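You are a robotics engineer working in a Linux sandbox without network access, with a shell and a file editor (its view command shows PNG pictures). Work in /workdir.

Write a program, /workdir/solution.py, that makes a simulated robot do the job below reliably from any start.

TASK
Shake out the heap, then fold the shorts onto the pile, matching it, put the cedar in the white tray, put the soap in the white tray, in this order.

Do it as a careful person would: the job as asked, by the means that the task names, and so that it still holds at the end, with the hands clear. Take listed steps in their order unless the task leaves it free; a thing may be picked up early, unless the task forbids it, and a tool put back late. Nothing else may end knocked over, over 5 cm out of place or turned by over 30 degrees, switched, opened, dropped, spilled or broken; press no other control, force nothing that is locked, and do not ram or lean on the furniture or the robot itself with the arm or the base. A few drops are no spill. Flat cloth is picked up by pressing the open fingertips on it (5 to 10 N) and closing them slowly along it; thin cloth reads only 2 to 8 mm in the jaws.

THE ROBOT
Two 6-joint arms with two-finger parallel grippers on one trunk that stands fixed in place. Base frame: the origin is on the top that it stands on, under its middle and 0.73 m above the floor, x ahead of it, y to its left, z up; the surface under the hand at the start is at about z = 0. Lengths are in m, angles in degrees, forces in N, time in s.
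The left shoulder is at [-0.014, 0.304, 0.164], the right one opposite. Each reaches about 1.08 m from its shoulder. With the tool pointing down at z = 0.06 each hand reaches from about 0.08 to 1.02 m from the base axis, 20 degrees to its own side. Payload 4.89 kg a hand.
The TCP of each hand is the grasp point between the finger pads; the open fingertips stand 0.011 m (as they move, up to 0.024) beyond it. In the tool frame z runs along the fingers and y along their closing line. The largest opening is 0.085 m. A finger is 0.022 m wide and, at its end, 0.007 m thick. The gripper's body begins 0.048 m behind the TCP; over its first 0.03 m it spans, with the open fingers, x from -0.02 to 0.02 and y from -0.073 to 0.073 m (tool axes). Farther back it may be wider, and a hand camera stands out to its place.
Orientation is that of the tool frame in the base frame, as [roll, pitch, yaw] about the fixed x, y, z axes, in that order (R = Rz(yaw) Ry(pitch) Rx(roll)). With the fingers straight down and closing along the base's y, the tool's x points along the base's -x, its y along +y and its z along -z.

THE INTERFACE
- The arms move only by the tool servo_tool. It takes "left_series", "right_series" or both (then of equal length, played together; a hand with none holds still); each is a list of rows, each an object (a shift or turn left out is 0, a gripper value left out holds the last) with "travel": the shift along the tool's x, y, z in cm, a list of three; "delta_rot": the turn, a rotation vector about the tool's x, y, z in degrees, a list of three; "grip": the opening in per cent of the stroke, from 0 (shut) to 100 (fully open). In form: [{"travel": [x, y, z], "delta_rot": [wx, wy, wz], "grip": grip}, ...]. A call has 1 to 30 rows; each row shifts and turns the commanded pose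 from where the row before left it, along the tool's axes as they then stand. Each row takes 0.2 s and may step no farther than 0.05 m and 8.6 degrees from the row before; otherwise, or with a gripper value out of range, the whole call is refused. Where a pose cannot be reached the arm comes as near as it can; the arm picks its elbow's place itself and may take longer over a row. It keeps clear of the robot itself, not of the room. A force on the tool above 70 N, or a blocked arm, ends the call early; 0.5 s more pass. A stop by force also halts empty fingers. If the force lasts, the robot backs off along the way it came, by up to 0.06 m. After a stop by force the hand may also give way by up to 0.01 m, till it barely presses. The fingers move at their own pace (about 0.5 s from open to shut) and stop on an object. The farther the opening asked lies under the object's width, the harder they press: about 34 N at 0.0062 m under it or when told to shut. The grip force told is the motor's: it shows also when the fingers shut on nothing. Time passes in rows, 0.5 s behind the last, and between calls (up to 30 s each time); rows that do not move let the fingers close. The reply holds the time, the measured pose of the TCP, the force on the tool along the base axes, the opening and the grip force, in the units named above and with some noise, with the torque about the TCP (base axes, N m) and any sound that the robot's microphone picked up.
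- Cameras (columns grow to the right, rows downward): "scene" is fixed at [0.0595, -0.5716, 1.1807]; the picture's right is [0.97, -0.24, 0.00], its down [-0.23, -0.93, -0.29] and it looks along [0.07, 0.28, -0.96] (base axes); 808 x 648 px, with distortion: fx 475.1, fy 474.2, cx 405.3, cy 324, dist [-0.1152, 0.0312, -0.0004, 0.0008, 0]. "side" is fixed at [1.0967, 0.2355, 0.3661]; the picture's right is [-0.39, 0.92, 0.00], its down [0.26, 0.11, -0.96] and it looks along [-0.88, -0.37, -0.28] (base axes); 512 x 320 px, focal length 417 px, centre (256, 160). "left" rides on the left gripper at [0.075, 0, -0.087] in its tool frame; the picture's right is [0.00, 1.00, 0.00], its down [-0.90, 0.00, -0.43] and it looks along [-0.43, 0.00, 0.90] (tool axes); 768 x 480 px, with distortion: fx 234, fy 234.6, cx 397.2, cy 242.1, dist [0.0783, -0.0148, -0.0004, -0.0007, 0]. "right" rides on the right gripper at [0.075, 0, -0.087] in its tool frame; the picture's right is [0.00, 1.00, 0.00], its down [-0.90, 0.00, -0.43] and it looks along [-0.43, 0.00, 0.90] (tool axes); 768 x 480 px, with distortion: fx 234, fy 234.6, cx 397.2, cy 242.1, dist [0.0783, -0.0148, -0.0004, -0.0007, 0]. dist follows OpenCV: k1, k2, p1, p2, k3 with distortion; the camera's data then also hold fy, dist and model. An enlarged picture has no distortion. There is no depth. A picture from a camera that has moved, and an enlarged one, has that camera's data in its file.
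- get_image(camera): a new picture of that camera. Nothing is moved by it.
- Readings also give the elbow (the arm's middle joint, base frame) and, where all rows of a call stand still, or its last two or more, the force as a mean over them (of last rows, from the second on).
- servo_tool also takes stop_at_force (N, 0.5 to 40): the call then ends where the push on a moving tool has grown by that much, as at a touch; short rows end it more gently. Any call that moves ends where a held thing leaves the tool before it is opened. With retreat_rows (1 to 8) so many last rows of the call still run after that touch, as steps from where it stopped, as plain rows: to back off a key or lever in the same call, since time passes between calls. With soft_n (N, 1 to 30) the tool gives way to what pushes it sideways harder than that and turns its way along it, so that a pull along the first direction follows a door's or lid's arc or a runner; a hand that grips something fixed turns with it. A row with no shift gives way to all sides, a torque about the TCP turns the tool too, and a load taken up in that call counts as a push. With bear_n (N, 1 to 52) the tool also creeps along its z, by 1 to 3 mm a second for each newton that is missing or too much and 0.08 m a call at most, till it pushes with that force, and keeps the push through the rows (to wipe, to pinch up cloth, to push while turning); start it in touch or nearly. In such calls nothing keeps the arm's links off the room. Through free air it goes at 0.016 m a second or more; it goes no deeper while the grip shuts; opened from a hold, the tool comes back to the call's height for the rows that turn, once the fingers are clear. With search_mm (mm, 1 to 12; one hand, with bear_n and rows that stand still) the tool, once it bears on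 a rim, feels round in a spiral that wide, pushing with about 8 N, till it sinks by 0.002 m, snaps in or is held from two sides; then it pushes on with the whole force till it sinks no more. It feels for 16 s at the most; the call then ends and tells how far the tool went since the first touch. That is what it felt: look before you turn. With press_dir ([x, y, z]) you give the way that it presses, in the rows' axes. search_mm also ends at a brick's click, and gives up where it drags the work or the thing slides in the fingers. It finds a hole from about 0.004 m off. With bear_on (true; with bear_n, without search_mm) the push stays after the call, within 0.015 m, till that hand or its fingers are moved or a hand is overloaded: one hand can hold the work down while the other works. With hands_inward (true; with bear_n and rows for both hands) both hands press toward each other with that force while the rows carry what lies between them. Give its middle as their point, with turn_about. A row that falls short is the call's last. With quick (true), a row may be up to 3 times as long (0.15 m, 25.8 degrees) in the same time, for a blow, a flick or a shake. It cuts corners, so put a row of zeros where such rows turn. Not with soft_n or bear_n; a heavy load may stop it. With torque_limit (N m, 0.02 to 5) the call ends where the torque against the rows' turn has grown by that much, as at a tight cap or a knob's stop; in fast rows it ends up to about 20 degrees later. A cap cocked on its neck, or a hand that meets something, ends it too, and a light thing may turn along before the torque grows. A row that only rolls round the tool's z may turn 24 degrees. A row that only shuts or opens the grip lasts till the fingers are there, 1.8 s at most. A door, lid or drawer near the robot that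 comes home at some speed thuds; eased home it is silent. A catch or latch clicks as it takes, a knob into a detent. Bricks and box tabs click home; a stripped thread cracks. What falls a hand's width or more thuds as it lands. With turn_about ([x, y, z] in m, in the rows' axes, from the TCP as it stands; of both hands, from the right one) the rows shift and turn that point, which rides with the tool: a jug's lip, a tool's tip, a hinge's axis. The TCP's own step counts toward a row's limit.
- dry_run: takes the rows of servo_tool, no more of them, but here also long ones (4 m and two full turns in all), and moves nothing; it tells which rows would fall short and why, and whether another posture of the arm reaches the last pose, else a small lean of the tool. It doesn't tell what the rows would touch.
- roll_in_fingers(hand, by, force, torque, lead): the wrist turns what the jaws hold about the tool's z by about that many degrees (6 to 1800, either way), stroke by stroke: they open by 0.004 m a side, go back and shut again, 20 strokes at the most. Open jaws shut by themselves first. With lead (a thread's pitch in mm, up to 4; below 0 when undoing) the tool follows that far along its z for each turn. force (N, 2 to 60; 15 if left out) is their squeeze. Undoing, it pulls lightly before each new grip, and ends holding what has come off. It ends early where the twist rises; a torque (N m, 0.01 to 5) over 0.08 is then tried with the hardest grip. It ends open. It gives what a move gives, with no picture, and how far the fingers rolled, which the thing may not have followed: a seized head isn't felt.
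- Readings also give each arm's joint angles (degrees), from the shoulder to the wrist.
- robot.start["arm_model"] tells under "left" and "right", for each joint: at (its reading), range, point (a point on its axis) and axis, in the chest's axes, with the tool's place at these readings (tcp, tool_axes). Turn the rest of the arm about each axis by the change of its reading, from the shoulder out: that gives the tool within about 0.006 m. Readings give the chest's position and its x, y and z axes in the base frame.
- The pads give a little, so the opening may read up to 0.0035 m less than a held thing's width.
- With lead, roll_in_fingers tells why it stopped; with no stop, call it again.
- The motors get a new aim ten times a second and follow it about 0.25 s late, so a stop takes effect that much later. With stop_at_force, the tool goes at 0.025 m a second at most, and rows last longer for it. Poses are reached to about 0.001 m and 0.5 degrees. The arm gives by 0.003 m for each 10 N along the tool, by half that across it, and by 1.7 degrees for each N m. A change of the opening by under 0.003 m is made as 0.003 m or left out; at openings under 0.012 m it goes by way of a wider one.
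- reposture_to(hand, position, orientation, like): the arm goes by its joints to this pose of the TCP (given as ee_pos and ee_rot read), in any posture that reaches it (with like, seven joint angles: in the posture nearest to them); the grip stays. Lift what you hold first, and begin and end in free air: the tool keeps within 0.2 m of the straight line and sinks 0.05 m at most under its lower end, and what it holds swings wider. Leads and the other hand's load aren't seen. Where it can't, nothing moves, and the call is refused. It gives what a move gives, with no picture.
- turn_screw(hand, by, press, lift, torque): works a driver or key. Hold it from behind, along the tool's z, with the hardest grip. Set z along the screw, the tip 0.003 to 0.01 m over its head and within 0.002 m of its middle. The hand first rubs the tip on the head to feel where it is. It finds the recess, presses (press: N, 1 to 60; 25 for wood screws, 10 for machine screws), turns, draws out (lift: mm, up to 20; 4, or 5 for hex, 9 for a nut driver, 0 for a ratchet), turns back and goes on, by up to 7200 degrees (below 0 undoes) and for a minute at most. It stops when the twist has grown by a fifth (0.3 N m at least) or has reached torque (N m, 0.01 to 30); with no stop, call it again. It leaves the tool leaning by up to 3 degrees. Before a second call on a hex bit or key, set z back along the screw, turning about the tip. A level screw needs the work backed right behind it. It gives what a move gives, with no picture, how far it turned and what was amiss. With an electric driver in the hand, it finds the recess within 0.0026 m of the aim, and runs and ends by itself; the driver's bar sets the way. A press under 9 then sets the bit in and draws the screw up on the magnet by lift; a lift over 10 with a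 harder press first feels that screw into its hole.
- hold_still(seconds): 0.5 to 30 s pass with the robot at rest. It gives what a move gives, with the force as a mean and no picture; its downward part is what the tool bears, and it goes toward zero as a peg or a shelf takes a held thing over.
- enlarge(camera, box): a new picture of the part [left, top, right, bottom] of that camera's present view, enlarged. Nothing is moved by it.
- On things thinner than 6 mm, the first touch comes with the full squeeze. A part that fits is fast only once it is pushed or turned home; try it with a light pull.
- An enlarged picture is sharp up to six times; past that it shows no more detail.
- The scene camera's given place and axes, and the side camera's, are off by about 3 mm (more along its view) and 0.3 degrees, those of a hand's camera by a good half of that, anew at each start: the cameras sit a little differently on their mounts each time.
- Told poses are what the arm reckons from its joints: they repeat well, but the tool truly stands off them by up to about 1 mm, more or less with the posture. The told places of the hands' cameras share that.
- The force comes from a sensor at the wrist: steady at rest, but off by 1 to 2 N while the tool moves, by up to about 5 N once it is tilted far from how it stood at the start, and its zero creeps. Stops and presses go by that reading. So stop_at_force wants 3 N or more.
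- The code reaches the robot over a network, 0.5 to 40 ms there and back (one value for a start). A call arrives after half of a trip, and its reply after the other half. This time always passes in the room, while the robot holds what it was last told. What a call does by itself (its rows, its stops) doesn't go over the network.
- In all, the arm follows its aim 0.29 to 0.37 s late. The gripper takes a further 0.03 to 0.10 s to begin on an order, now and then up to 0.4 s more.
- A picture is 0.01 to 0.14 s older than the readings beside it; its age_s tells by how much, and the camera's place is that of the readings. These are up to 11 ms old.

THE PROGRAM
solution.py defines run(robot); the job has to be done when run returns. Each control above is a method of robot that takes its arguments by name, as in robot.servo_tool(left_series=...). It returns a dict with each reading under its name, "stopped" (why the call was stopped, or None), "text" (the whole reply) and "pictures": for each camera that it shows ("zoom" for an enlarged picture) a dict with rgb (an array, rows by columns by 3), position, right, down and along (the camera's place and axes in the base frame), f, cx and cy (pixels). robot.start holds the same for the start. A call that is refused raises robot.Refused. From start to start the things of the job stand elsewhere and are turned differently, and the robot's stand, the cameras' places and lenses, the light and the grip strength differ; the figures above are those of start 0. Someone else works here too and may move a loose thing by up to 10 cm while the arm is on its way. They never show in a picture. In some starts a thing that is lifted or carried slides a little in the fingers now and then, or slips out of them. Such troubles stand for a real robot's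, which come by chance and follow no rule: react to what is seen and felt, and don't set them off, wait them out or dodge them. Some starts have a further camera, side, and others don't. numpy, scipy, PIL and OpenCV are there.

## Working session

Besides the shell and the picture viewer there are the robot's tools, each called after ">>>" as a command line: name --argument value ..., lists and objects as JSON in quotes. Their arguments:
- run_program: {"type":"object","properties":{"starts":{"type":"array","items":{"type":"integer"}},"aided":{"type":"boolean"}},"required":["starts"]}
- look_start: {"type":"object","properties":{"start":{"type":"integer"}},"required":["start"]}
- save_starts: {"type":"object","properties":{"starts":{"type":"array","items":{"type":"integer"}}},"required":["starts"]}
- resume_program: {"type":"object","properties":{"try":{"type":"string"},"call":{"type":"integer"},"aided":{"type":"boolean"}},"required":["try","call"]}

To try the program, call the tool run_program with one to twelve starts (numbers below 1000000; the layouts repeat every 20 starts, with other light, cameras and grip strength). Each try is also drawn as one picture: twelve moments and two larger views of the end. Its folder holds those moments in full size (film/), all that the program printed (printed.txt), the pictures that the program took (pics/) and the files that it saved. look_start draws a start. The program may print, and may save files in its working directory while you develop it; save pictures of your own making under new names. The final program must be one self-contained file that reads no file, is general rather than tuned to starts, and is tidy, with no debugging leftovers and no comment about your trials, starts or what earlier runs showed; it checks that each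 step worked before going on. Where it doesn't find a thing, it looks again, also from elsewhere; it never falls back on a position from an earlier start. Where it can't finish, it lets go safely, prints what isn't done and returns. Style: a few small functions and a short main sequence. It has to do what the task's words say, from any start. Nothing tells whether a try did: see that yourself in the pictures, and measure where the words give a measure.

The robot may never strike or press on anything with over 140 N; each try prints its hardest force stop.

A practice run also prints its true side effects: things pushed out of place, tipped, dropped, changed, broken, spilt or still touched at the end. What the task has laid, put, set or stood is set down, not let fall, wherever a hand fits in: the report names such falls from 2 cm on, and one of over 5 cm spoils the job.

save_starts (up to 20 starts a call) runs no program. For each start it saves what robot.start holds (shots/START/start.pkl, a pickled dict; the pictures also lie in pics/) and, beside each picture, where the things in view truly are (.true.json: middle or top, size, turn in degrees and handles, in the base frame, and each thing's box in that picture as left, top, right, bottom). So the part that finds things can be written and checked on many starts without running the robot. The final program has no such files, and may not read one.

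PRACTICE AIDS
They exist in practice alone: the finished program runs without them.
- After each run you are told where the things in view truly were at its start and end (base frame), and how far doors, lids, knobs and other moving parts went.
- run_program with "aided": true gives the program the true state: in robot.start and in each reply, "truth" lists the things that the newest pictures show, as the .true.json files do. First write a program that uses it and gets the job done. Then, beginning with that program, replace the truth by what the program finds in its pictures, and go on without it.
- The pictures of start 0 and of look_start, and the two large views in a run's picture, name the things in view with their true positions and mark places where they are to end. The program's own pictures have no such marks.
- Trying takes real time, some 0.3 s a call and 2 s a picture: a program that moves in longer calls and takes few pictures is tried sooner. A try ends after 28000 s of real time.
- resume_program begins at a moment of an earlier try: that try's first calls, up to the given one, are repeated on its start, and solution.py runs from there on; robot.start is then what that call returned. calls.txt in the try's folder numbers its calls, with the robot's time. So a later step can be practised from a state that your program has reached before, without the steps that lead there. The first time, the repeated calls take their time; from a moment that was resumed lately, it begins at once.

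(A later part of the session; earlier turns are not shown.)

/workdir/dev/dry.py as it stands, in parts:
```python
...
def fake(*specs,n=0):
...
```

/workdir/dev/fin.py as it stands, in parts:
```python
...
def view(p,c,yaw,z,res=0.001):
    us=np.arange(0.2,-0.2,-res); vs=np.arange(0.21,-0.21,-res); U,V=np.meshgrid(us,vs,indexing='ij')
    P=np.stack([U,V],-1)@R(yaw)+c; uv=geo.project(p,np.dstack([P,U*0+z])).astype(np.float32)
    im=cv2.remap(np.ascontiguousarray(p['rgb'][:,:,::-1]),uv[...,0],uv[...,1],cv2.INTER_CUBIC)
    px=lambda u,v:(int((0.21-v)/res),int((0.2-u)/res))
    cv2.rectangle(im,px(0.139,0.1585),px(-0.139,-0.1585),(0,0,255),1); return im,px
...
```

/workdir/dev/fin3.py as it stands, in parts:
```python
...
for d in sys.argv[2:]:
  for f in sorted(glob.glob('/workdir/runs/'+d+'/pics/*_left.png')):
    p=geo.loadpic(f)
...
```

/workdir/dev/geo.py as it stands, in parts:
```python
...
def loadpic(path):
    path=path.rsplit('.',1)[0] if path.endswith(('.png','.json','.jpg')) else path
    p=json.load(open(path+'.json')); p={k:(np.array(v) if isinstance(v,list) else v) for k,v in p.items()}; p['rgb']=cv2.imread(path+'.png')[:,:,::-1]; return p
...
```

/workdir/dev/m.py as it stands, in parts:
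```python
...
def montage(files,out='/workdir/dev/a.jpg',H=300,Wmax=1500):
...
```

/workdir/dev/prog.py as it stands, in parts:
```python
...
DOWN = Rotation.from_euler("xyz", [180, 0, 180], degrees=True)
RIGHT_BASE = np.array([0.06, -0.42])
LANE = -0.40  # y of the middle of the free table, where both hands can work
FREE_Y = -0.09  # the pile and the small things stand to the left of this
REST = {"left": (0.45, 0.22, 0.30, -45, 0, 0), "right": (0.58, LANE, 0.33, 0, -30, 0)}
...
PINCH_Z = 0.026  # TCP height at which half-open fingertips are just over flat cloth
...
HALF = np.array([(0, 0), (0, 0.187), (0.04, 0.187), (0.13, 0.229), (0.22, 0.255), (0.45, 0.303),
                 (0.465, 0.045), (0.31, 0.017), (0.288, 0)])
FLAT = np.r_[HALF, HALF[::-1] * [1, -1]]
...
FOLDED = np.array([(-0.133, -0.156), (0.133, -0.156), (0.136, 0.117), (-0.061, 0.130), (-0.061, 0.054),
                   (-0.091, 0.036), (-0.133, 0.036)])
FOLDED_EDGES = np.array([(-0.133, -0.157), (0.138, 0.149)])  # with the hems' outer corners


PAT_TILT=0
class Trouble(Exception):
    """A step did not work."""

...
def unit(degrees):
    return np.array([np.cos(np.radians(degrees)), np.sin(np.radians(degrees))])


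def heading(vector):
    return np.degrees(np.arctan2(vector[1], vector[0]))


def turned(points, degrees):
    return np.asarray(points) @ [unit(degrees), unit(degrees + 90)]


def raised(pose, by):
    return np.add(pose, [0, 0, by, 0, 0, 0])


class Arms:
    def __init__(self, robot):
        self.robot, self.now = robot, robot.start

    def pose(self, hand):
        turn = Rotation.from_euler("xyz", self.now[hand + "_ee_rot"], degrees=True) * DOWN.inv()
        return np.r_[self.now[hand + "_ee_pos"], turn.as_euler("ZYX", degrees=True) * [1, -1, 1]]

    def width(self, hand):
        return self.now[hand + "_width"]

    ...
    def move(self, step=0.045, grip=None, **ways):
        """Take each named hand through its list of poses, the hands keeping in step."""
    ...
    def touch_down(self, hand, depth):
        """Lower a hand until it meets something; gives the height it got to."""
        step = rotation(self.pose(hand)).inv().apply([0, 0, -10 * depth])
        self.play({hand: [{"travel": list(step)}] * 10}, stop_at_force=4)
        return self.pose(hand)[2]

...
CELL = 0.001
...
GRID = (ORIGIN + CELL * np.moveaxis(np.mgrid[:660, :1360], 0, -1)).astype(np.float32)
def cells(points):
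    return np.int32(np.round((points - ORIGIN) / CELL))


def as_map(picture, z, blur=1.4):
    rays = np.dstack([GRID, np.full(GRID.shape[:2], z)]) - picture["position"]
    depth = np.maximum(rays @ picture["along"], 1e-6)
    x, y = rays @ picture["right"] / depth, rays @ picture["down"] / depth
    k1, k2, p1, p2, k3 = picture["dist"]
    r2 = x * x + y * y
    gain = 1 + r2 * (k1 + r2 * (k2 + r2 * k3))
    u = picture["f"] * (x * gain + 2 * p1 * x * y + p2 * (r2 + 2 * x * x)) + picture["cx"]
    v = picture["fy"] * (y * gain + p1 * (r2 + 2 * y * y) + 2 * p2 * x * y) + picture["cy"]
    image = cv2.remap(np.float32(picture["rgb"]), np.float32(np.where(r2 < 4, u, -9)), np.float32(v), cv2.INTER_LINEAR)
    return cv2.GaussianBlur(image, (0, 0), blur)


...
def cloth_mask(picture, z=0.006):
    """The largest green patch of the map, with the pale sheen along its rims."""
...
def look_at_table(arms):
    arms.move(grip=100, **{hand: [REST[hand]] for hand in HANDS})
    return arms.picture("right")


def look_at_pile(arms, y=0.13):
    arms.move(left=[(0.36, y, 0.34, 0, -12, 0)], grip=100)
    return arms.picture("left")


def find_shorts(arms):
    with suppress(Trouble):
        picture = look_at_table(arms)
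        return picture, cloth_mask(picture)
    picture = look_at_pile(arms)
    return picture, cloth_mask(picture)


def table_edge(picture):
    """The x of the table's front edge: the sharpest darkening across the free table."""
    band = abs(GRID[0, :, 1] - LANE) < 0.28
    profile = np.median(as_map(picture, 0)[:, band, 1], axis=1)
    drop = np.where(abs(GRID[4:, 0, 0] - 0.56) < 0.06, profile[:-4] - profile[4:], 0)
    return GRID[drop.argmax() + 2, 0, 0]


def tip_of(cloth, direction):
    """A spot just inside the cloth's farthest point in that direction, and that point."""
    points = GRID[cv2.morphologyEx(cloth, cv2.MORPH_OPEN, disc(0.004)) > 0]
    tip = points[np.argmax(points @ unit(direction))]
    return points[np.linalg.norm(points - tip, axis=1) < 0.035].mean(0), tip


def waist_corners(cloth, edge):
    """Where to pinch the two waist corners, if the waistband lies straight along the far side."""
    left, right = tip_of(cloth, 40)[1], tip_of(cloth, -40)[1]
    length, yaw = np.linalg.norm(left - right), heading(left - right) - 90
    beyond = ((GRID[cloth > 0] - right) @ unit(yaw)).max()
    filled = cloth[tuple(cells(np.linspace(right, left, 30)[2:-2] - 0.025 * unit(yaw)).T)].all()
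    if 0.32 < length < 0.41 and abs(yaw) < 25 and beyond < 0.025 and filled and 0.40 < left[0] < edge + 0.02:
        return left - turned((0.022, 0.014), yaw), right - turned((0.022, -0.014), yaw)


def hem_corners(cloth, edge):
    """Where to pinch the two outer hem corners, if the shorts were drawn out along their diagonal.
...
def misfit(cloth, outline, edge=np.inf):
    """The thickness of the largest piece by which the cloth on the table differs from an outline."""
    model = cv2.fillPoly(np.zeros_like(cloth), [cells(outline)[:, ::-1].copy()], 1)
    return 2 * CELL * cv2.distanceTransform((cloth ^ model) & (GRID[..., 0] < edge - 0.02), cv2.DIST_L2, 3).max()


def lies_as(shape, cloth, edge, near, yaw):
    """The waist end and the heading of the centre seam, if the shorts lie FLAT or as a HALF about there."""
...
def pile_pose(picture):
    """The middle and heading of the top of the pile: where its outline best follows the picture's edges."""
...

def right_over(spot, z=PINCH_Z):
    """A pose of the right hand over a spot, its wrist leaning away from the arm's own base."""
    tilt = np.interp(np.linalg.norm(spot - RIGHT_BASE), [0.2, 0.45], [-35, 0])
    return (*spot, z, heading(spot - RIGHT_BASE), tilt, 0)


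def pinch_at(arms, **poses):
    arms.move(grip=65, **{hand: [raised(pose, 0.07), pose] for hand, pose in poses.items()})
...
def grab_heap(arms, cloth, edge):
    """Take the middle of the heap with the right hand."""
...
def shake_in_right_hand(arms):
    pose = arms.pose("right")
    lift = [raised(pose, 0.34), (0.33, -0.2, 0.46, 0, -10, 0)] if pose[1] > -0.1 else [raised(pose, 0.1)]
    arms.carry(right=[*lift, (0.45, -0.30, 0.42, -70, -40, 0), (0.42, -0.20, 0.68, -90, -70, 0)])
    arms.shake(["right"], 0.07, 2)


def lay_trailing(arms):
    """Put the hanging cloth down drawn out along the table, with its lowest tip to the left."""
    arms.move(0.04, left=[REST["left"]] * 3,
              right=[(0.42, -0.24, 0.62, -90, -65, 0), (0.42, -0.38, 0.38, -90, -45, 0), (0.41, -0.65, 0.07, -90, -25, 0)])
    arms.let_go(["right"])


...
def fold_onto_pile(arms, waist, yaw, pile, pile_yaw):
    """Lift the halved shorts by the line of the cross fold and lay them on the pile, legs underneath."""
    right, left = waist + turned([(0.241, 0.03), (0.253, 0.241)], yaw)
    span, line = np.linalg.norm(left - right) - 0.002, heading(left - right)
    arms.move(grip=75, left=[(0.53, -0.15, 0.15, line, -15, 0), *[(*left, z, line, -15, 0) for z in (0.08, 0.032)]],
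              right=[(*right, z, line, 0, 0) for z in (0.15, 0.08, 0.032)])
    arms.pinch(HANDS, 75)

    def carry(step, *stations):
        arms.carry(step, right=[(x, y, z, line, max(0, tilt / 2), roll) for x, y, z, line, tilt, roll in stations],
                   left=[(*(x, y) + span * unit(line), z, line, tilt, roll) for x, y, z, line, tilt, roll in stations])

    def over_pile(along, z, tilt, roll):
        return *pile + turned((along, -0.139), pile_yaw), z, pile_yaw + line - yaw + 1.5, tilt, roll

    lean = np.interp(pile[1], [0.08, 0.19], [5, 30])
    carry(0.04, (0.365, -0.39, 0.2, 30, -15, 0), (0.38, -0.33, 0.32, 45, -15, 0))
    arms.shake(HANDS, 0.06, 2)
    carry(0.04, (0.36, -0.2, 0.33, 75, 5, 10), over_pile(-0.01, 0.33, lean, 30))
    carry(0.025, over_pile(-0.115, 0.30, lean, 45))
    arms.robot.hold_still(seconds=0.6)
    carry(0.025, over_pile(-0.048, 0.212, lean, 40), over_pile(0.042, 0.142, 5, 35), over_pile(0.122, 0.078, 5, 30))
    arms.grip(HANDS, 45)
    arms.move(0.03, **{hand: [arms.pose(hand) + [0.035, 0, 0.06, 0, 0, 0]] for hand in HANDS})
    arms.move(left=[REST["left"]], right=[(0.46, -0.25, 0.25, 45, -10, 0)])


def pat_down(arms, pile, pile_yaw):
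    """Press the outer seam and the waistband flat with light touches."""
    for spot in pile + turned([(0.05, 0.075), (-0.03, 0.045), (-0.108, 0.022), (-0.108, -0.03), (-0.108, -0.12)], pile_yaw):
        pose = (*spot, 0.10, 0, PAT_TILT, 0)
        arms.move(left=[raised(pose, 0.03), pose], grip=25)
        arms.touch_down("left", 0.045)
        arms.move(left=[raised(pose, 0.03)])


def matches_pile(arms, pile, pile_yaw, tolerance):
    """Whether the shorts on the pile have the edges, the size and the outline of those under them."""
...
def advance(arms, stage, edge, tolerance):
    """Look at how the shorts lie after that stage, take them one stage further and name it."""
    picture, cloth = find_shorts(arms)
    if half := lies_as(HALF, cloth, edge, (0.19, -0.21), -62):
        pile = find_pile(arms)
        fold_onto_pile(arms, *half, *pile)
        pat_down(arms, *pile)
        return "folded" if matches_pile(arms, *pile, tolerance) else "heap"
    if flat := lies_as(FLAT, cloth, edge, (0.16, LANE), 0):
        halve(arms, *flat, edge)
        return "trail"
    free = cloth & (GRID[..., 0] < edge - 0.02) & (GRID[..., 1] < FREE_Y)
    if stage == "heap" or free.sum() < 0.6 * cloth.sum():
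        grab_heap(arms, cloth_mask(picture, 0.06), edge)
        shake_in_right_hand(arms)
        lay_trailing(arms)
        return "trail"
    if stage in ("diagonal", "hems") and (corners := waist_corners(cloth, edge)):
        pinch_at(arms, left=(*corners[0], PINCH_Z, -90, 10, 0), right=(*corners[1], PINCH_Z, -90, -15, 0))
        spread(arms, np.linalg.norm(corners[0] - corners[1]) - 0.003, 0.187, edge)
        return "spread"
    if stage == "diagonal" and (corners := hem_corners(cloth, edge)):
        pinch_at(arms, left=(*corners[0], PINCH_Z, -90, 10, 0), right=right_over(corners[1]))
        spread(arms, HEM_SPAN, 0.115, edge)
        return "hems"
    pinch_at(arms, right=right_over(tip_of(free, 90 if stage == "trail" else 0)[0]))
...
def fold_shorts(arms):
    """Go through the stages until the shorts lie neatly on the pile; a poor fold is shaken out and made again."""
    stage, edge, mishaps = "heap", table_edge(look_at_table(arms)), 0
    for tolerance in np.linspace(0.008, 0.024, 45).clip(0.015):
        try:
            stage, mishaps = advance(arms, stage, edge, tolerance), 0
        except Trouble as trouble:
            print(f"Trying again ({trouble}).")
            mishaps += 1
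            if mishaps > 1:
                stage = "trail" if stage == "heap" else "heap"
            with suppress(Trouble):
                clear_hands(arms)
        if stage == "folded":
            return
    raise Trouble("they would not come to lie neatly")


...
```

```bash
cd /workdir/dev && python3 - <<'E'
s=open('prog.py').read()
s=s.replace('''        pose = (*spot, 0.10, 0, PAT_TILT, 0)
        arms.move(left=[raised(pose, 0.03), pose], grip=25)
        arms.touch_down("left", 0.045)
        arms.move(left=[raised(pose, 0.03)])
''','''        pose = (*spot, 0.10, *PAT_TILT)
        arms.move(right=[raised(pose, 0.03), pose], grip=25)
        arms.touch_down("right", 0.045)
        arms.move(right=[raised(pose, 0.03)])
    arms.move(right=[(0.46, -0.25, 0.25, 45, -10, 0)])
''')
s=s.replace('''    arms.move(left=[REST["left"]], right=[(0.46, -0.25, 0.25, 45, -10, 0)])
''','''    arms.move(left=[CLEAR])
''')
s=s.replace("PAT_TILT=0\n","PAT_TILT=0\nCLEAR=0\n")
open('prog.py','w').write(s)
E
cat > t19.py <<'E'
from dry import fake
import prog, numpy as np
from prog import *
A=np.array
for clear,tilt in (((0.5,0.42,0.3,45,0,0),(90,0,0)),((0.5,0.42,0.3,45,0,0),(90,0,20)),((0.5,0.42,0.3,0,0,0),(45,0,0)),((0.5,0.42,0.3,0,0,0),(90,10,15))):
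  prog.PAT_TILT=tilt; prog.CLEAR=clear
  for pile,py in(((0.263,0.082),8),((0.269,0.187),-8),((0.263,0.187),8),((0.27,0.08),-9)):
    a=Arms(fake(n=0)); look_at_table(a); look_at_pile(a); print(clear,tilt,pile,py)
    a.robot.checking=False
    fold_onto_pile(a,A((0.19,-0.21)),-61,A(pile),py)
    a.robot.checking=True
    try: pat_down(a,A(pile),py); look_at_pile(a,pile[1])
    except Trouble as e: print(e)
E
python3 t19.py; grep -n "def clear\|WARN\|pole\|wall" wrap.py kin.py | head -20
```

```text
(0.5, 0.42, 0.3, 45, 0, 0) (90, 0, 0) (0.263, 0.082) 8
(0.5, 0.42, 0.3, 45, 0, 0) (90, 0, 0) (0.269, 0.187) -8
WARN 19 {'between': (0.009, 'sh', 'fing', 2)}
WARN 20 {'between': (0.009, 'sh', 'fing', 1)}
WARN 21 {'between': (0.012, 'sh', 'fing', 1)}
WARN 22 {'between': (-0.047, 'sh', 'fing', 2)}
WARN 23 {'between': (-0.045, 'sh', 'fing', 1)}
WARN 24 {'between': (-0.039, 'sh', 'fing', 1)}
WARN 25 {'between': (0.004, 'sh', 'fing', 2)}
WARN 26 {'between': (-0.003, 'sh', 'w3', 7)}
WARN 27 {'between': (0.007, 'sh', 'fing', 1)}
(0.5, 0.42, 0.3, 45, 0, 0) (90, 0, 0) (0.263, 0.187) 8
WARN 19 {'between': (-0.006, 'sh', 'fing', 2)}
WARN 20 {'between': (-0.005, 'sh', 'fing', 1)}
WARN 21 {'between': (-0.002, 'sh', 'fing', 1)}
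WARN 22 {'between': (-0.018, 'sh', 'fing', 2)}
WARN 23 {'between': (-0.024, 'sh', 'w3', 7)}
WARN 24 {'between': (-0.013, 'sh', 'fing', 1)}
WARN 26 {'between': (0.026, 'sh', 'w3', 5)}
(0.5, 0.42, 0.3, 45, 0, 0) (90, 0, 0) (0.27, 0.08) -9
(0.5, 0.42, 0.3, 45, 0, 0) (90, 0, 20) (0.263, 0.082) 8
(0.5, 0.42, 0.3, 45, 0, 0) (90, 0, 20) (0.269, 0.187) -8
WARN 22 {'between': (-0.035, 'sh', 'fing', 2)}
WARN 23 {'between': (-0.036, 'sh', 'fing', 1)}
WARN 24 {'between': (-0.023, 'sh', 'fing', 1)}
WARN 25 {'between': (0.007, 'sh', 'fing', 2)}
WARN 26 {'between': (0.007, 'sh', 'fing', 1)}
WARN 27 {'between': (0.015, 'sh', 'fing', 1)}
(0.5, 0.42, 0.3, 45, 0, 0) (90, 0, 20) (0.263, 0.187) 8
WARN 19 {'between': (0.016, 'sh', 'fing', 2)}
WARN 20 {'between': (0.016, 'sh', 'fing', 1)}
WARN 21 {'between': (0.022, 'sh', 'fing', 1)}
WARN 22 {'between': (-0.014, 'sh', 'fing', 2)}
WARN 23 {'between': (-0.015, 'sh', 'fing', 1)}
WARN 24 {'between': (-0.005, 'sh', 'fing', 1)}
(0.5, 0.42, 0.3, 45, 0, 0) (90, 0, 20) (0.27, 0.08) -9
(0.5, 0.42, 0.3, 0, 0, 0) (45, 0, 0) (0.263, 0.082) 8
(0.5, 0.42, 0.3, 0, 0, 0) (45, 0, 0) (0.269, 0.187) -8
WARN 19 {'between': (0.019, 'sh', 'fing', 2)}
WARN 20 {'between': (0.02, 'sh', 'fing', 1)}
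WARN 21 {'between': (0.022, 'sh', 'fing', 1)}
WARN 22 {'between': (-0.061, 'sh', 'fing', 2)}
WARN 23 {'between': (-0.058, 'sh', 'fing', 1)}
WARN 24 {'between': (-0.05, 'sh', 'fing', 1)}
WARN 25 {'between': (-0.026, 'sh', 'fing', 2)}
WARN 26 {'between': (-0.025, 'sh', 'fing', 1)}
WARN 27 {'between': (-0.021, 'sh', 'fing', 1)}
(0.5, 0.42, 0.3, 0, 0, 0) (45, 0, 0) (0.263, 0.187) 8
WARN 19 {'between': (0.0, 'sh', 'fing', 2)}
WARN 20 {'between': (0.001, 'sh', 'fing', 1)}
WARN 21 {'between': (0.004, 'sh', 'fing', 1)}
WARN 22 {'between': (-0.048, 'sh', 'fing', 2)}
WARN 23 {'between': (-0.046, 'sh', 'fing', 1)}
WARN 24 {'between': (-0.04, 'sh', 'fing', 1)}
WARN 25 {'between': (0.004, 'sh', 'fing', 2)}
WARN 26 {'between': (0.005, 'sh', 'fing', 1)}
WARN 27 {'between': (0.007, 'sh', 'fing', 1)}
(0.5, 0.42, 0.3, 0, 0, 0) (45, 0, 0) (0.27, 0.08) -9
WARN 22 {'between': (0.028, 'sh', 'fing', 2)}
WARN 23 {'between': (0.029, 'sh', 'fing', 1)}
(0.5, 0.42, 0.3, 0, 0, 0) (90, 10, 15) (0.263, 0.082) 8
(0.5, 0.42, 0.3, 0, 0, 0) (90, 10, 15) (0.269, 0.187) -8
WARN 19 {'between': (0.029, 'sh', 'fing', 2)}
WARN 20 {'between': (0.029, 'sh', 'fing', 1)}
WARN 22 {'between': (-0.029, 'sh', 'fing', 2)}
WARN 23 {'between': (-0.029, 'sh', 'fing', 1)}
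WARN 24 {'between': (-0.019, 'sh', 'fing', 1)}
WARN 25 {'between': (0.018, 'sh', 'fing', 2)}
WARN 26 {'between': (0.018, 'sh', 'fing', 1)}
WARN 27 {'between': (0.023, 'sh', 'fing', 1)}
(0.5, 0.42, 0.3, 0, 0, 0) (90, 10, 15) (0.263, 0.187) 8
WARN 19 {'between': (0.015, 'sh', 'fing', 2)}
WARN 20 {'between': (0.015, 'sh', 'fing', 1)}
WARN 21 {'between': (0.02, 'sh', 'fing', 1)}
WARN 22 {'between': (-0.004, 'sh', 'fing', 2)}
WARN 23 {'between': (-0.004, 'sh', 'fing', 1)}
WARN 24 {'between': (0.003, 'sh', 'fing', 1)}
(0.5, 0.42, 0.3, 0, 0, 0) (90, 10, 15) (0.27, 0.08) -9
wrap.py:26:        if worst: s.note('   WARN',worst); print('WARN',s.n+1,worst)
kin.py:48:def clear(h,q):
kin.py:50:    out['wall']=min(min(a[0],b[0])-r for a,b,r in c.values())+0.235
```

```bash
cd /workdir/dev && python3 - <<'E'
s=open('prog.py').read()
s=s.replace('''        pose = (*spot, 0.10, *PAT_TILT)
        arms.move(right=[raised(pose, 0.03), pose], grip=25)
        arms.touch_down("right", 0.045)
        arms.move(right=[raised(pose, 0.03)])
    arms.move(right=[(0.46, -0.25, 0.25, 45, -10, 0)])
''','''        pose = pose_over("left", spot, 0.10)
        arms.move(left=[raised(pose, 0.03), pose], grip=25)
        arms.touch_down("left", 0.045)
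        arms.move(left=[raised(pose, 0.03)])
''')
s=s.replace('''    arms.move(left=[CLEAR])
''','''    arms.move(left=[REST["left"]], right=[(0.46, -0.25, 0.25, 45, -10, 0)])
''')
s=s.replace("PAT_TILT=0\nCLEAR=0\n","")
s=s.replace('''RIGHT_BASE = np.array([0.06, -0.42])''','''BASE = {"left": np.array([0.06, 0.42]), "right": np.array([0.06, -0.42])}''')
s=s.replace('''def right_over(spot, z=PINCH_Z):
    """A pose of the right hand over a spot, its wrist leaning away from the arm's own base."""
    tilt = np.interp(np.linalg.norm(spot - RIGHT_BASE), [0.2, 0.45], [-35, 0])
    return (*spot, z, heading(spot - RIGHT_BASE), tilt, 0)


''','')
s=s.replace('''class Arms:''','''def pose_over(hand, spot, z=PINCH_Z):
    """A pose of a hand over a spot, its wrist leaning away from the arm's own base."""
    reach = spot - BASE[hand]
    return (*spot, z, heading(reach), np.interp(np.linalg.norm(reach), [0.2, 0.45], [-35, 0]), 0)


class Arms:''')
s=s.replace('right_over(','pose_over("right", ').replace('RIGHT_BASE','BASE["right"]')
open('prog.py','w').write(s)
E
sed -i 's/right_over(/pose_over("right",/g' t11.py
cat > t19.py <<'E'
from dry import fake
import prog, numpy as np
from prog import *
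A=np.array
for pile,py in(((0.263,0.082),8),((0.269,0.187),-8),((0.263,0.187),8),((0.27,0.08),-9),((0.255,0.2),-10)):
    a=Arms(fake(n=0)); look_at_table(a); look_at_pile(a); print(pile,py)
    fold_onto_pile(a,A((0.19,-0.21)),-61,A(pile),py)
    try: pat_down(a,A(pile),py); look_at_pile(a,pile[1])
    except Trouble as e: print(e)
E
python3 t19.py; sed -n 1,60p kin.py
```

```text
(0.263, 0.082) 8
(0.269, 0.187) -8
(0.263, 0.187) 8
(0.27, 0.08) -9
(0.255, 0.2) -10
import numpy as np, pickle
from scipy.spatial.transform import Rotation as Rot
from base import orient
M=pickle.load(open('/workdir/shots/0/start.pkl','rb'))['arm_model']
CH=np.array([0,0,0.164])
IDX=[0,1,3,4,5,6]
def rodr(a,t):
    K=np.array([[0,-a[2],a[1]],[a[2],0,-a[0]],[-a[1],a[0],0]]); return np.eye(3)+np.sin(t)*K+(1-np.cos(t))*K@K
def fk(h,q):
    m=M[h]; R=np.eye(3); t=np.zeros(3); pts=[]; axs=[]
    for i,qi in zip(IDX,q):
        p=np.array(m['point'][i]); a=np.array(m['axis'][i]); a=a/np.linalg.norm(a)
        pts.append(R@p+t+CH); axs.append(R@a)
        S=rodr(a,np.radians(qi-m['at'][i])); t=R@(p-S@p)+t; R=R@S
    return R@np.array(m['tcp'])+t+CH, R@np.array(m['tool_axes']).T, np.array(pts), np.array(axs)
def home(h): return np.array(M[h]['at'])[IDX]
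def ik1(h,p,R,q):
    q=np.array(q,float); lo,hi=np.array(M[h]['range'])[IDX].T
    for it in range(60):
        P,S,pts,axs=fk(h,q)
        e=np.r_[p-P,0.3*Rot.from_matrix(R@S.T).as_rotvec()]
        if np.linalg.norm(e)<2e-4: break
        J=np.vstack([np.cross(axs,P-pts).T,0.3*axs.T])
        dq=np.degrees(J.T@np.linalg.solve(J@J.T+1e-4*np.eye(6),e)); dq*=min(1,10/np.abs(dq).max())
        q=np.clip(q+dq,lo,hi)
    return q,np.linalg.norm(e)
def ik(h,p,R,q=None,n=8):
    q=home(h) if q is None else q
    P,S,_,_=fk(h,q); S=Rot.from_matrix(S); v=(S.inv()*R).as_rotvec(); p=np.array(p,float)
    for k in range(1,n+1): q,e=ik1(h,P+(p-P)*k/n,(S*Rot.from_rotvec(v*k/n)).as_matrix(),q)
    return q,e
def capsules(h,q):
    P,S,pts,axs=fk(h,q); b,sh,el,w1,w2,w3=pts
    lat=sh-b; lat/=np.linalg.norm(lat)
    elu=el+lat*0.131
    cam=P+S@np.array([0.075,0,-0.095])
    c={'base':(b*[1,1,0],b,0.07),'sh':(b,sh+lat*0.03,0.062),'upper':(sh,elu,0.05),'elbow':(el-lat*0.01,elu+lat*0.02,0.06),'fore':(el,w1,0.04),
       'w1':(w1-lat*0.02,w1+lat*0.1,0.042),'w2':(w1+lat*0.127-(w2-w1-lat*0.127)*0.25,w2,0.042) ,}
    wc=P-S[:,2]*0.242
    c['w2']=(w2-(wc-w2)*0.25,wc,0.042)
    c['w3']=(wc-S[:,2]*0.025,P-S[:,2]*0.1,0.04)
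    c['fing']=(P-S[:,2]*0.06-S[:,1]*0.045,P-S[:,2]*0.06+S[:,1]*0.045,0.022)
    c['cam']=(cam,cam-S[:,2]*0.01,0.022)
    return c
def segd(a,b,c,d):
    t=np.linspace(0,1,15)[:,None]; A=a+(b-a)*t; B=c+(d-c)*t
    return np.linalg.norm(A[:,None]-B[None],axis=-1).min()
def clear(h,q):
    c=capsules(h,q); out={}
    out['wall']=min(min(a[0],b[0])-r for a,b,r in c.values())+0.235
    out['table']=min(min(a[2],b[2])-r for k,(a,b,r) in c.items() if k not in('base','fing'))
    out['self']=min(segd(*c[i][:2],*c[j][:2])-c[i][2]-c[j][2] for i in('base','sh','upper') for j in('w1','w2','w3','fing','cam'))
    out['fore']=min(segd(*c['fore'][:2],*c[j][:2])-c['fore'][2]-c[j][2] for j in('w3','fing','cam'))
    out['mast']=min(segd(np.array([-0.02,0.01,0]),np.array([-0.05,0.01,1]),a,b)-r-0.02 for a,b,r in c.values())
    out['board']=min([min(x[2] for x in (a,b) if True)-r-0.045 for k,(a,b,r) in c.items() if k not in('base','fing','sh') and any(0.08<x[0]<0.58 and -0.15<x[1]<0.42 for x in (a,b))]+[1])
    return {k:round(float(v),3) for k,v in out.items()}
def between(ql,qr):
    a,b=capsules('left',ql),capsules('right',qr)
    return min((round(float(segd(*x[:2],*y[:2])-x[2]-y[2]),3),i,j) for i,x in a.items() for j,y in b.items())
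def show(h,p,R,q=None):
```

```bash
cd /workdir/dev && cat > hv2.py <<'E'
"""flat states and what halving made of them"""
import sys,glob,os,numpy as np,cv2,geo,m,prog
ims=[]
for d in sys.argv[1:]:
    fs=sorted(glob.glob('/workdir/runs/'+d+'/pics/*_right.png'))[1:]
    edge=prog.table_edge(geo.loadpic(fs[0]))
    for f,g in zip(fs,fs[1:]):
        p=geo.loadpic(f)
        try: c=prog.cloth_mask(p)
        except prog.Trouble: continue
        fl=prog.lies_as(prog.FLAT,c,edge,(0.16,prog.LANE),0)
        if not fl: continue
        q=geo.loadpic(g); h=prog.lies_as(prog.HALF,prog.cloth_mask(q),edge,(0.19,-0.21),-62)
        print(d,os.path.basename(f),'flat',fl[0].round(3),round(fl[1],1),round(prog.misfit(c,fl[0]+prog.turned(prog.FLAT,fl[1]),edge),3),'half',h and (h[0].round(3),round(h[1],1),round(prog.misfit(prog.cloth_mask(q),h[0]+prog.turned(prog.HALF,h[1]),edge),3)))
        A=np.uint8(prog.as_map(p,0.006,0.5).clip(0,255)); 
        first=max(0.036,0.192-fl[0][0])
        for al in (first,0.272): r,cc=prog.cells(fl[0]+al*prog.unit(fl[1])); cv2.circle(A,(int(cc),int(r)),5,(255,0,0),-1)
        A=A[100:620,140:780][::-1,::-1,::-1].copy()
        B=np.uint8(prog.as_map(q,0.006,0.5).clip(0,255))[100:620,300:820][::-1,::-1,::-1].copy()
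        cv2.putText(A,d[-3:]+' '+os.path.basename(f)[:3]+(' ok' if h else ' BAD'),(8,40),0,1.2,(0,255,255),3); ims.append(np.hstack([A,B]))
m.montage(ims,H=230,Wmax=1600)
E
python3 hv2.py 027_start200 027_start205 027_start210 027_start215
```

```text
027_start200 057_right.png flat [ 0.141 -0.401] -0.1 0.01 half (array([ 0.185, -0.196]), np.float64(-62.0), np.float32(0.022))
027_start200 166_right.png flat [ 0.145 -0.392] 0.8 0.011 half None
027_start200 319_right.png flat [ 0.14  -0.396] -0.7 0.014 half (array([ 0.181, -0.2  ]), np.float64(-59.6), np.float32(0.026))
027_start205 071_right.png flat [ 0.17  -0.399] 1.0 0.013 half None
027_start205 152_right.png flat [ 0.157 -0.388] 0.8 0.01 half None
027_start205 238_right.png flat [ 0.158 -0.402] -0.3 0.013 half (array([ 0.191, -0.195]), np.float64(-60.4), np.float32(0.026))
027_start210 110_right.png flat [ 0.147 -0.401] -0.4 0.011 half None
027_start210 214_right.png flat [ 0.141 -0.398] -2.7 0.01 half (array([ 0.181, -0.201]), np.float64(-57.2), np.float32(0.032))
027_start215 103_right.png flat [ 0.158 -0.401] -1.7 0.017 half None
027_start215 181_right.png flat [ 0.143 -0.39 ] -0.5 0.015 half (array([ 0.192, -0.197]), np.float64(-61.6), np.float32(0.031))
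027_start215 255_right.png flat [ 0.149 -0.399] 1.8 0.025 half (array([ 0.191, -0.205]), np.float64(-60.6), np.float32(0.026))
027_start215 387_right.png flat [ 0.149 -0.395] -0.6 0.013 half (array([ 0.196, -0.195]), np.float64(-63.7), np.float32(0.032))
```

View /workdir/dev/a.jpg

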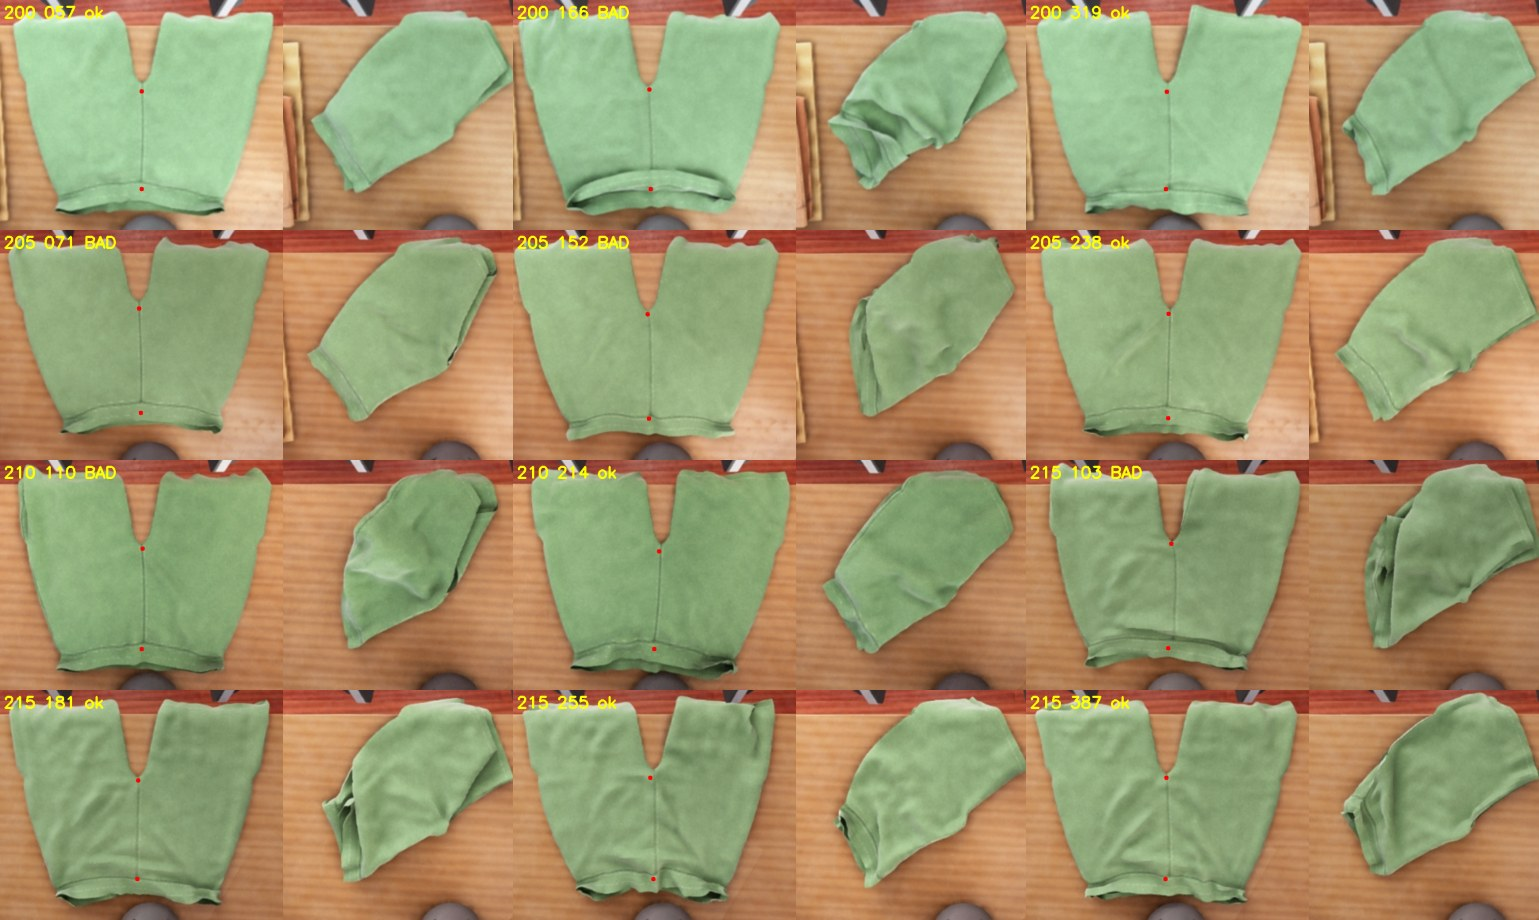

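```bash
cd /workdir/dev && cat > t20.py <<'E'
import sys,glob,os,numpy as np,cv2,geo,m,prog,fin
from prog import *
ims=[]
for d in sys.argv[1:]:
    pose=None
    for f in sorted(glob.glob('/workdir/runs/'+d+'/pics/*_left.png'))[1:]:
        p=geo.loadpic(f)
        if not(p['position'][2]>0.38 and p['position'][1]>0 and p['position'][0]<0.36): continue
        try: c=prog.cloth_mask(p,0.055); on=prog.GRID[c>0][:,1].mean()>-0.02
        except prog.Trouble: on=False
        if not on: pose=prog.pile_pose(p); continue
        model = cv2.fillPoly(np.zeros_like(c), [cells(pose[0]+turned(FOLDED,pose[1]))[:, ::-1].copy()], 1)
        th=lambda k:round(2*CELL*float(cv2.distanceTransform(k, cv2.DIST_L2, 3).max()),3)
        e=np.percentile(turned(GRID[c>0]-pose[0],-pose[1]),[0.05,99.95],axis=0)-FOLDED_EDGES
        g=cv2.split(as_map(p,0.06,2.5))[1]; gy,gx=np.gradient(np.log(g+1)); G=np.hypot(gx,gy)*100
        inner=cv2.fillPoly(np.zeros_like(c), [cells(pose[0]+turned([(-0.07,-0.13),(0.11,-0.13),(0.11,0.06),(-0.07,0.0)],pose[1]))[:, ::-1].copy()], 1)
        print(d,os.path.basename(f)[:3],'edges',e.round(3).ravel(),'missing',th(model&~c&1),'extra',th(c&~model&1),'wrinkle',G[inner>0].mean().round(2),np.percentile(G[inner>0],98).round(2))
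        im=fin.view(p,*pose,0.055)[0]; cv2.putText(im,d[-11:]+' '+os.path.basename(f)[:3],(4,14),0,0.5,(0,255,255),1); ims.append(im)
m.montage(ims,H=280)
E
python3 t20.py 023_start13 023_start19 024_start13 024_start16 024_start18 024_start19 027_start200 027_start205 027_start210 027_start215
```

```text
023_start13 141 edges [-0.007  0.007  0.01   0.009] missing 0.033 extra 0.036 wrinkle 0.46 1.64
023_start19 107 edges [-0.021  0.005  0.011  0.002] missing 0.021 extra 0.027 wrinkle 0.43 1.08
024_start13 140 edges [ 0.014 -0.01   0.006  0.012] missing 0.027 extra 0.044 wrinkle 0.45 1.64
024_start16 183 edges [ 0.014 -0.097  0.005 -0.002] missing 0.04 extra 0.091 wrinkle 0.74 3.54
024_start18 119 edges [-0.007 -0.005  0.003  0.004] missing 0.013 extra 0.027 wrinkle 0.35 0.94
024_start19 143 edges [ 0.007 -0.014  0.008 -0.004] missing 0.025 extra 0.017 wrinkle 0.72 2.28
027_start200 089 edges [ 0.001 -0.002  0.009  0.013] missing 0.019 extra 0.036 wrinkle 0.41 1.14
027_start200 346 edges [0.014 0.    0.011 0.011] missing 0.025 extra 0.029 wrinkle 0.61 1.93
027_start205 265 edges [-0.007 -0.014 -0.001 -0.023] missing 0.016 extra 0.035 wrinkle 0.49 1.56
027_start210 241 edges [ 0.002 -0.006  0.001 -0.002] missing 0.018 extra 0.021 wrinkle 0.53 1.49
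027_start215 209 edges [-0.001 -0.012 -0.003 -0.008] missing 0.025 extra 0.036 wrinkle 0.57 2.03
027_start215 282 edges [-0.004 -0.014 -0.004 -0.015] missing 0.029 extra 0.021 wrinkle 0.64 2.67
027_start215 413 edges [ 0.    -0.005 -0.    -0.01 ] missing 0.017 extra 0.028 wrinkle 0.54 1.83
```

View /workdir/dev/a.jpg

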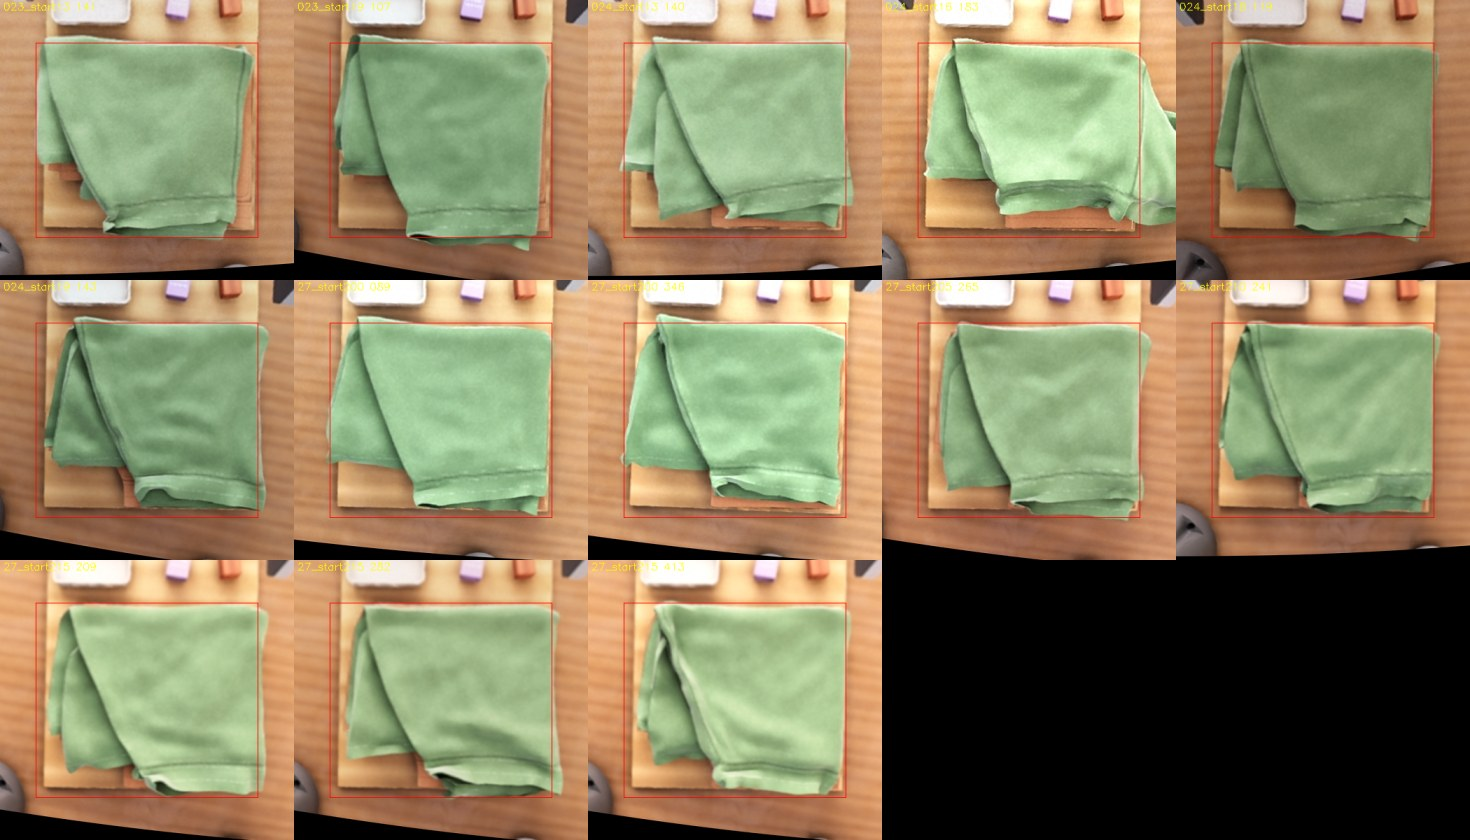

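```bash
cd /workdir/dev && python3 - <<'E'
s=open('prog.py').read()
def rep(a,b):
    global s
    assert s.count(a)==1,a
    s=s.replace(a,b)
rep("turned((along, -0.139), pile_yaw)","turned((along, -0.134), pile_yaw)")
rep("[(-0.133, -0.157), (0.138, 0.149)]","[(-0.135, -0.157), (0.138, 0.154)]")
blk='''    free = cloth & (GRID[..., 0] < edge - 0.02) & (GRID[..., 1] < FREE_Y)
    if stage == "heap" or free.sum() < 0.6 * cloth.sum():
        grab_heap(arms, cloth_mask(picture, 0.06), edge)
        shake_in_right_hand(arms)
        lay_trailing(arms)
        return "trail"
'''
rep(blk,'')
rep('''    picture, cloth = find_shorts(arms)
''','''    picture, cloth = find_shorts(arms)
'''+blk)
rep('''    for tolerance in np.linspace(0.008, 0.024, 45).clip(0.015):
''','''    for tolerance in np.interp(range(60), [40, 60], [0.015, 0.024]):
''')
open('prog.py','w').write(s)
E
sed -n '/^def advance/,/^# -----.*cedar/p' prog.py; python3 t11.py | grep -B1 -E "WARN|TROUBLE|setup|Error"; python3 t19.py; cat > t21.py <<'E'
import sys,glob,os,numpy as np,cv2,geo,prog
from prog import *
for d in sys.argv[1:]:
    fs=sorted(glob.glob('/workdir/runs/'+d+'/pics/*_right.png'))[1:]
    edge=table_edge(geo.loadpic(fs[0])); out=[]
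    for f in fs[1:]:
        try: c=cloth_mask(geo.loadpic(f))
        except Trouble: out.append('none'); continue
        free = c & (GRID[..., 0] < edge - 0.02) & (GRID[..., 1] < FREE_Y)
        out.append(f"{os.path.basename(f)[:3]}:{free.sum()/c.sum():.2f}"+('H' if lies_as(HALF,c,edge,(0.19,-0.21),-62) else 'F' if lies_as(FLAT,c,edge,(0.16,LANE),0) else 'w' if waist_corners(c,edge) else 'h' if hem_corners(c,edge) else ''))
    print(d,round(edge,3),' '.join(out[:30]))
E
python3 t21.py 027_start200 027_start205 027_start210 027_start215
```

```text
def advance(arms, stage, edge, tolerance):
    """Look at how the shorts lie after that stage, take them one stage further and name it."""
    picture, cloth = find_shorts(arms)
    free = cloth & (GRID[..., 0] < edge - 0.02) & (GRID[..., 1] < FREE_Y)
    if stage == "heap" or free.sum() < 0.6 * cloth.sum():
        grab_heap(arms, cloth_mask(picture, 0.06), edge)
        shake_in_right_hand(arms)
        lay_trailing(arms)
        return "trail"
    if half := lies_as(HALF, cloth, edge, (0.19, -0.21), -62):
        pile = find_pile(arms)
        fold_onto_pile(arms, *half, *pile)
        pat_down(arms, *pile)
        return "folded" if matches_pile(arms, *pile, tolerance) else "heap"
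    if flat := lies_as(FLAT, cloth, edge, (0.16, LANE), 0):
        halve(arms, *flat, edge)
        return "trail"
    if stage in ("diagonal", "hems") and (corners := waist_corners(cloth, edge)):
        pinch_at(arms, left=(*corners[0], PINCH_Z, -90, 10, 0), right=(*corners[1], PINCH_Z, -90, -15, 0))
        spread(arms, np.linalg.norm(corners[0] - corners[1]) - 0.003, 0.187, edge)
        return "spread"
    if stage == "diagonal" and (corners := hem_corners(cloth, edge)):
        pinch_at(arms, left=(*corners[0], PINCH_Z, -90, 10, 0), right=pose_over("right", corners[1]))
        spread(arms, HEM_SPAN, 0.115, edge)
        return "hems"
    pinch_at(arms, right=pose_over("right", tip_of(free, 90 if stage == "trail" else 0)[0]))
    shake_in_right_hand(arms)
    if span := catch_tip(arms, edge):
        spread(arms, span, 0.115, edge)
        return "diagonal"
    lay_trailing(arms)
    return "trail"


def fold_shorts(arms):
    """Go through the stages until the shorts lie neatly on the pile; a poor fold is shaken out and made again."""
    stage, edge, mishaps = "heap", table_edge(look_at_table(arms)), 0
    for tolerance in np.interp(range(60), [40, 60], [0.015, 0.024]):
        try:
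            stage, mishaps = advance(arms, stage, edge, tolerance), 0
        except Trouble as trouble:
            print(f"Trying again ({trouble}).")
            mishaps += 1
            if mishaps > 1:
                stage = "trail" if stage == "heap" else "heap"
            with suppress(Trouble):
                clear_hands(arms)
        if stage == "folded":
            return
    raise Trouble("they would not come to lie neatly")


# ---------------------------------------------------------------- cedar and soap
single (0.27, 0.15)
WARN 5 {'between': (0.023, 'w2', 'w2', 5)}
--
catch (0.4, -0.22)
WARN 5 {'left board': (0.013, 7)}
WARN 6 {'left board': (0.013, 1)}
(0.263, 0.082) 8
(0.269, 0.187) -8
(0.263, 0.187) 8
(0.27, 0.08) -9
(0.255, 0.2) -10
027_start200 0.562 004:1.00 017:1.00 041:0.99w 057:0.90F 070:0.91H 091:0.00 106:1.00w 120:1.00 140:1.00h 153:0.94w 166:0.89F 177:0.91 187:0.91 196:0.90 216:0.99 225:0.99 235:0.99 244:0.99 252:0.99 261:0.99 276:0.94w 289:1.00 307:0.99w 319:0.89F 330:0.91H
027_start205 0.568 004:1.00 017:1.00 041:1.00h 057:0.97w 071:0.91F 084:0.91 095:0.91 105:0.91 126:0.99h 139:0.96w 152:0.90F 163:0.90 176:0.98 195:1.00 214:1.00h 226:0.97w 238:0.90F 249:0.92H 268:0.00 281:1.00 299:1.00h 311:1.00h 329:0.99w 338:0.99w 348:0.99w 357:0.99w 366:0.99w 376:0.99w 385:0.99w 394:0.99w
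027_start210 0.564 004:1.00 016:1.00 034:1.00 058:0.99 074:1.00 096:0.96w 110:0.90F 122:0.89 132:0.89 142:0.90 156:1.00 169:1.00 183:1.00 202:1.00w 214:0.89F 225:0.91H
027_start215 0.565 004:1.00 017:1.00 034:0.98 051:1.00 068:0.99 090:0.99w 103:0.89F 115:0.89 125:0.89 135:0.89 156:1.00h 168:0.94w 181:0.90F 192:0.91H 211:0.00 224:1.00 243:1.00w 255:0.89F 266:0.91H 284:0.00 297:1.00 315:1.00 334:1.00h 345:1.00 363:1.00h 375:0.97w 387:0.90F 397:0.90H
```

```bash
cd /workdir/dev && python3 - <<'E'
import sys,glob,os,numpy as np,cv2,geo,prog
from prog import *
for f in ['027_start215/pics/345','027_start215/pics/375','027_start215/pics/168','027_start215/pics/090','027_start215/pics/243','027_start200/pics/153','027_start200/pics/307','027_start210/pics/202','027_start205/pics/329']:
    cloth=cloth_mask(geo.loadpic('/workdir/runs/'+f+'_right.png'))
    left, right = tip_of(cloth, 40)[1], tip_of(cloth, -40)[1]
    length, yaw = np.linalg.norm(left - right), heading(left - right) - 90
    beyond = ((GRID[cloth > 0] - right) @ unit(yaw)).max()
    filled = cloth[tuple(cells(np.linspace(right, left, 30)[2:-2] - 0.025 * unit(yaw)).T)].all()
    print(f,left.round(3),right.round(3),round(length,3),round(yaw,1),round(beyond,3),filled)
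E
python3 m.py -h 400 ../runs/027_start215/pics/345_right.png
```

```text
027_start215/pics/345 [ 0.519 -0.21 ] [ 0.531 -0.569] 0.359 1.9 0.025 True
027_start215/pics/375 [ 0.543 -0.211] [ 0.547 -0.572] 0.361 0.6 0.019 True
027_start215/pics/168 [ 0.57  -0.245] [ 0.551 -0.618] 0.373 -2.9 0.019 True
027_start215/pics/090 [ 0.501 -0.173] [ 0.546 -0.539] 0.369 7.0 0.013 True
027_start215/pics/243 [ 0.509 -0.26 ] [ 0.519 -0.583] 0.323 1.8 0.003 True
027_start200/pics/153 [ 0.561 -0.236] [ 0.553 -0.618] 0.382 -1.2 0.019 True
027_start200/pics/307 [ 0.523 -0.184] [ 0.539 -0.558] 0.374 2.4 0.019 True
027_start210/pics/202 [ 0.442 -0.221] [ 0.411 -0.592] 0.372 -4.8 0.015 True
027_start205/pics/329 [ 0.501 -0.153] [ 0.547 -0.528] 0.378 7.0 0.009 True
```

```bash
cd /workdir/dev && sed -i 's/beyond < 0.025/beyond < 0.032/' prog.py && cat > ../solution.py <<'E'
import sys; sys.path.insert(0,'/workdir/dev')
import numpy as np, prog, wrap
from prog import *
def run(robot):
    a=Arms(wrap.Log(robot)); pile=(np.array([0.264,0.082]),5)
    a.move(left=[REST['left']])
    pat_down(a,*pile); print(matches_pile(a,*pile,0.015))
    g=[x for x in robot.get_image(camera='left')['truth'] if 'green' in x['name']][0]; print(g)
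    print(advance(a,'heap',0.562,0.015))
    picture,cloth=find_shorts(a)
    pts=GRID[cloth>0]; tip=tip_of(cloth,90)[0]
    part=cloth&(np.linalg.norm(GRID-tip,axis=-1)<0.03)
    grab_heap(a,part,0.562); print(a.pose('right'),a.width('right'))
E
```

```text
(no output)
```

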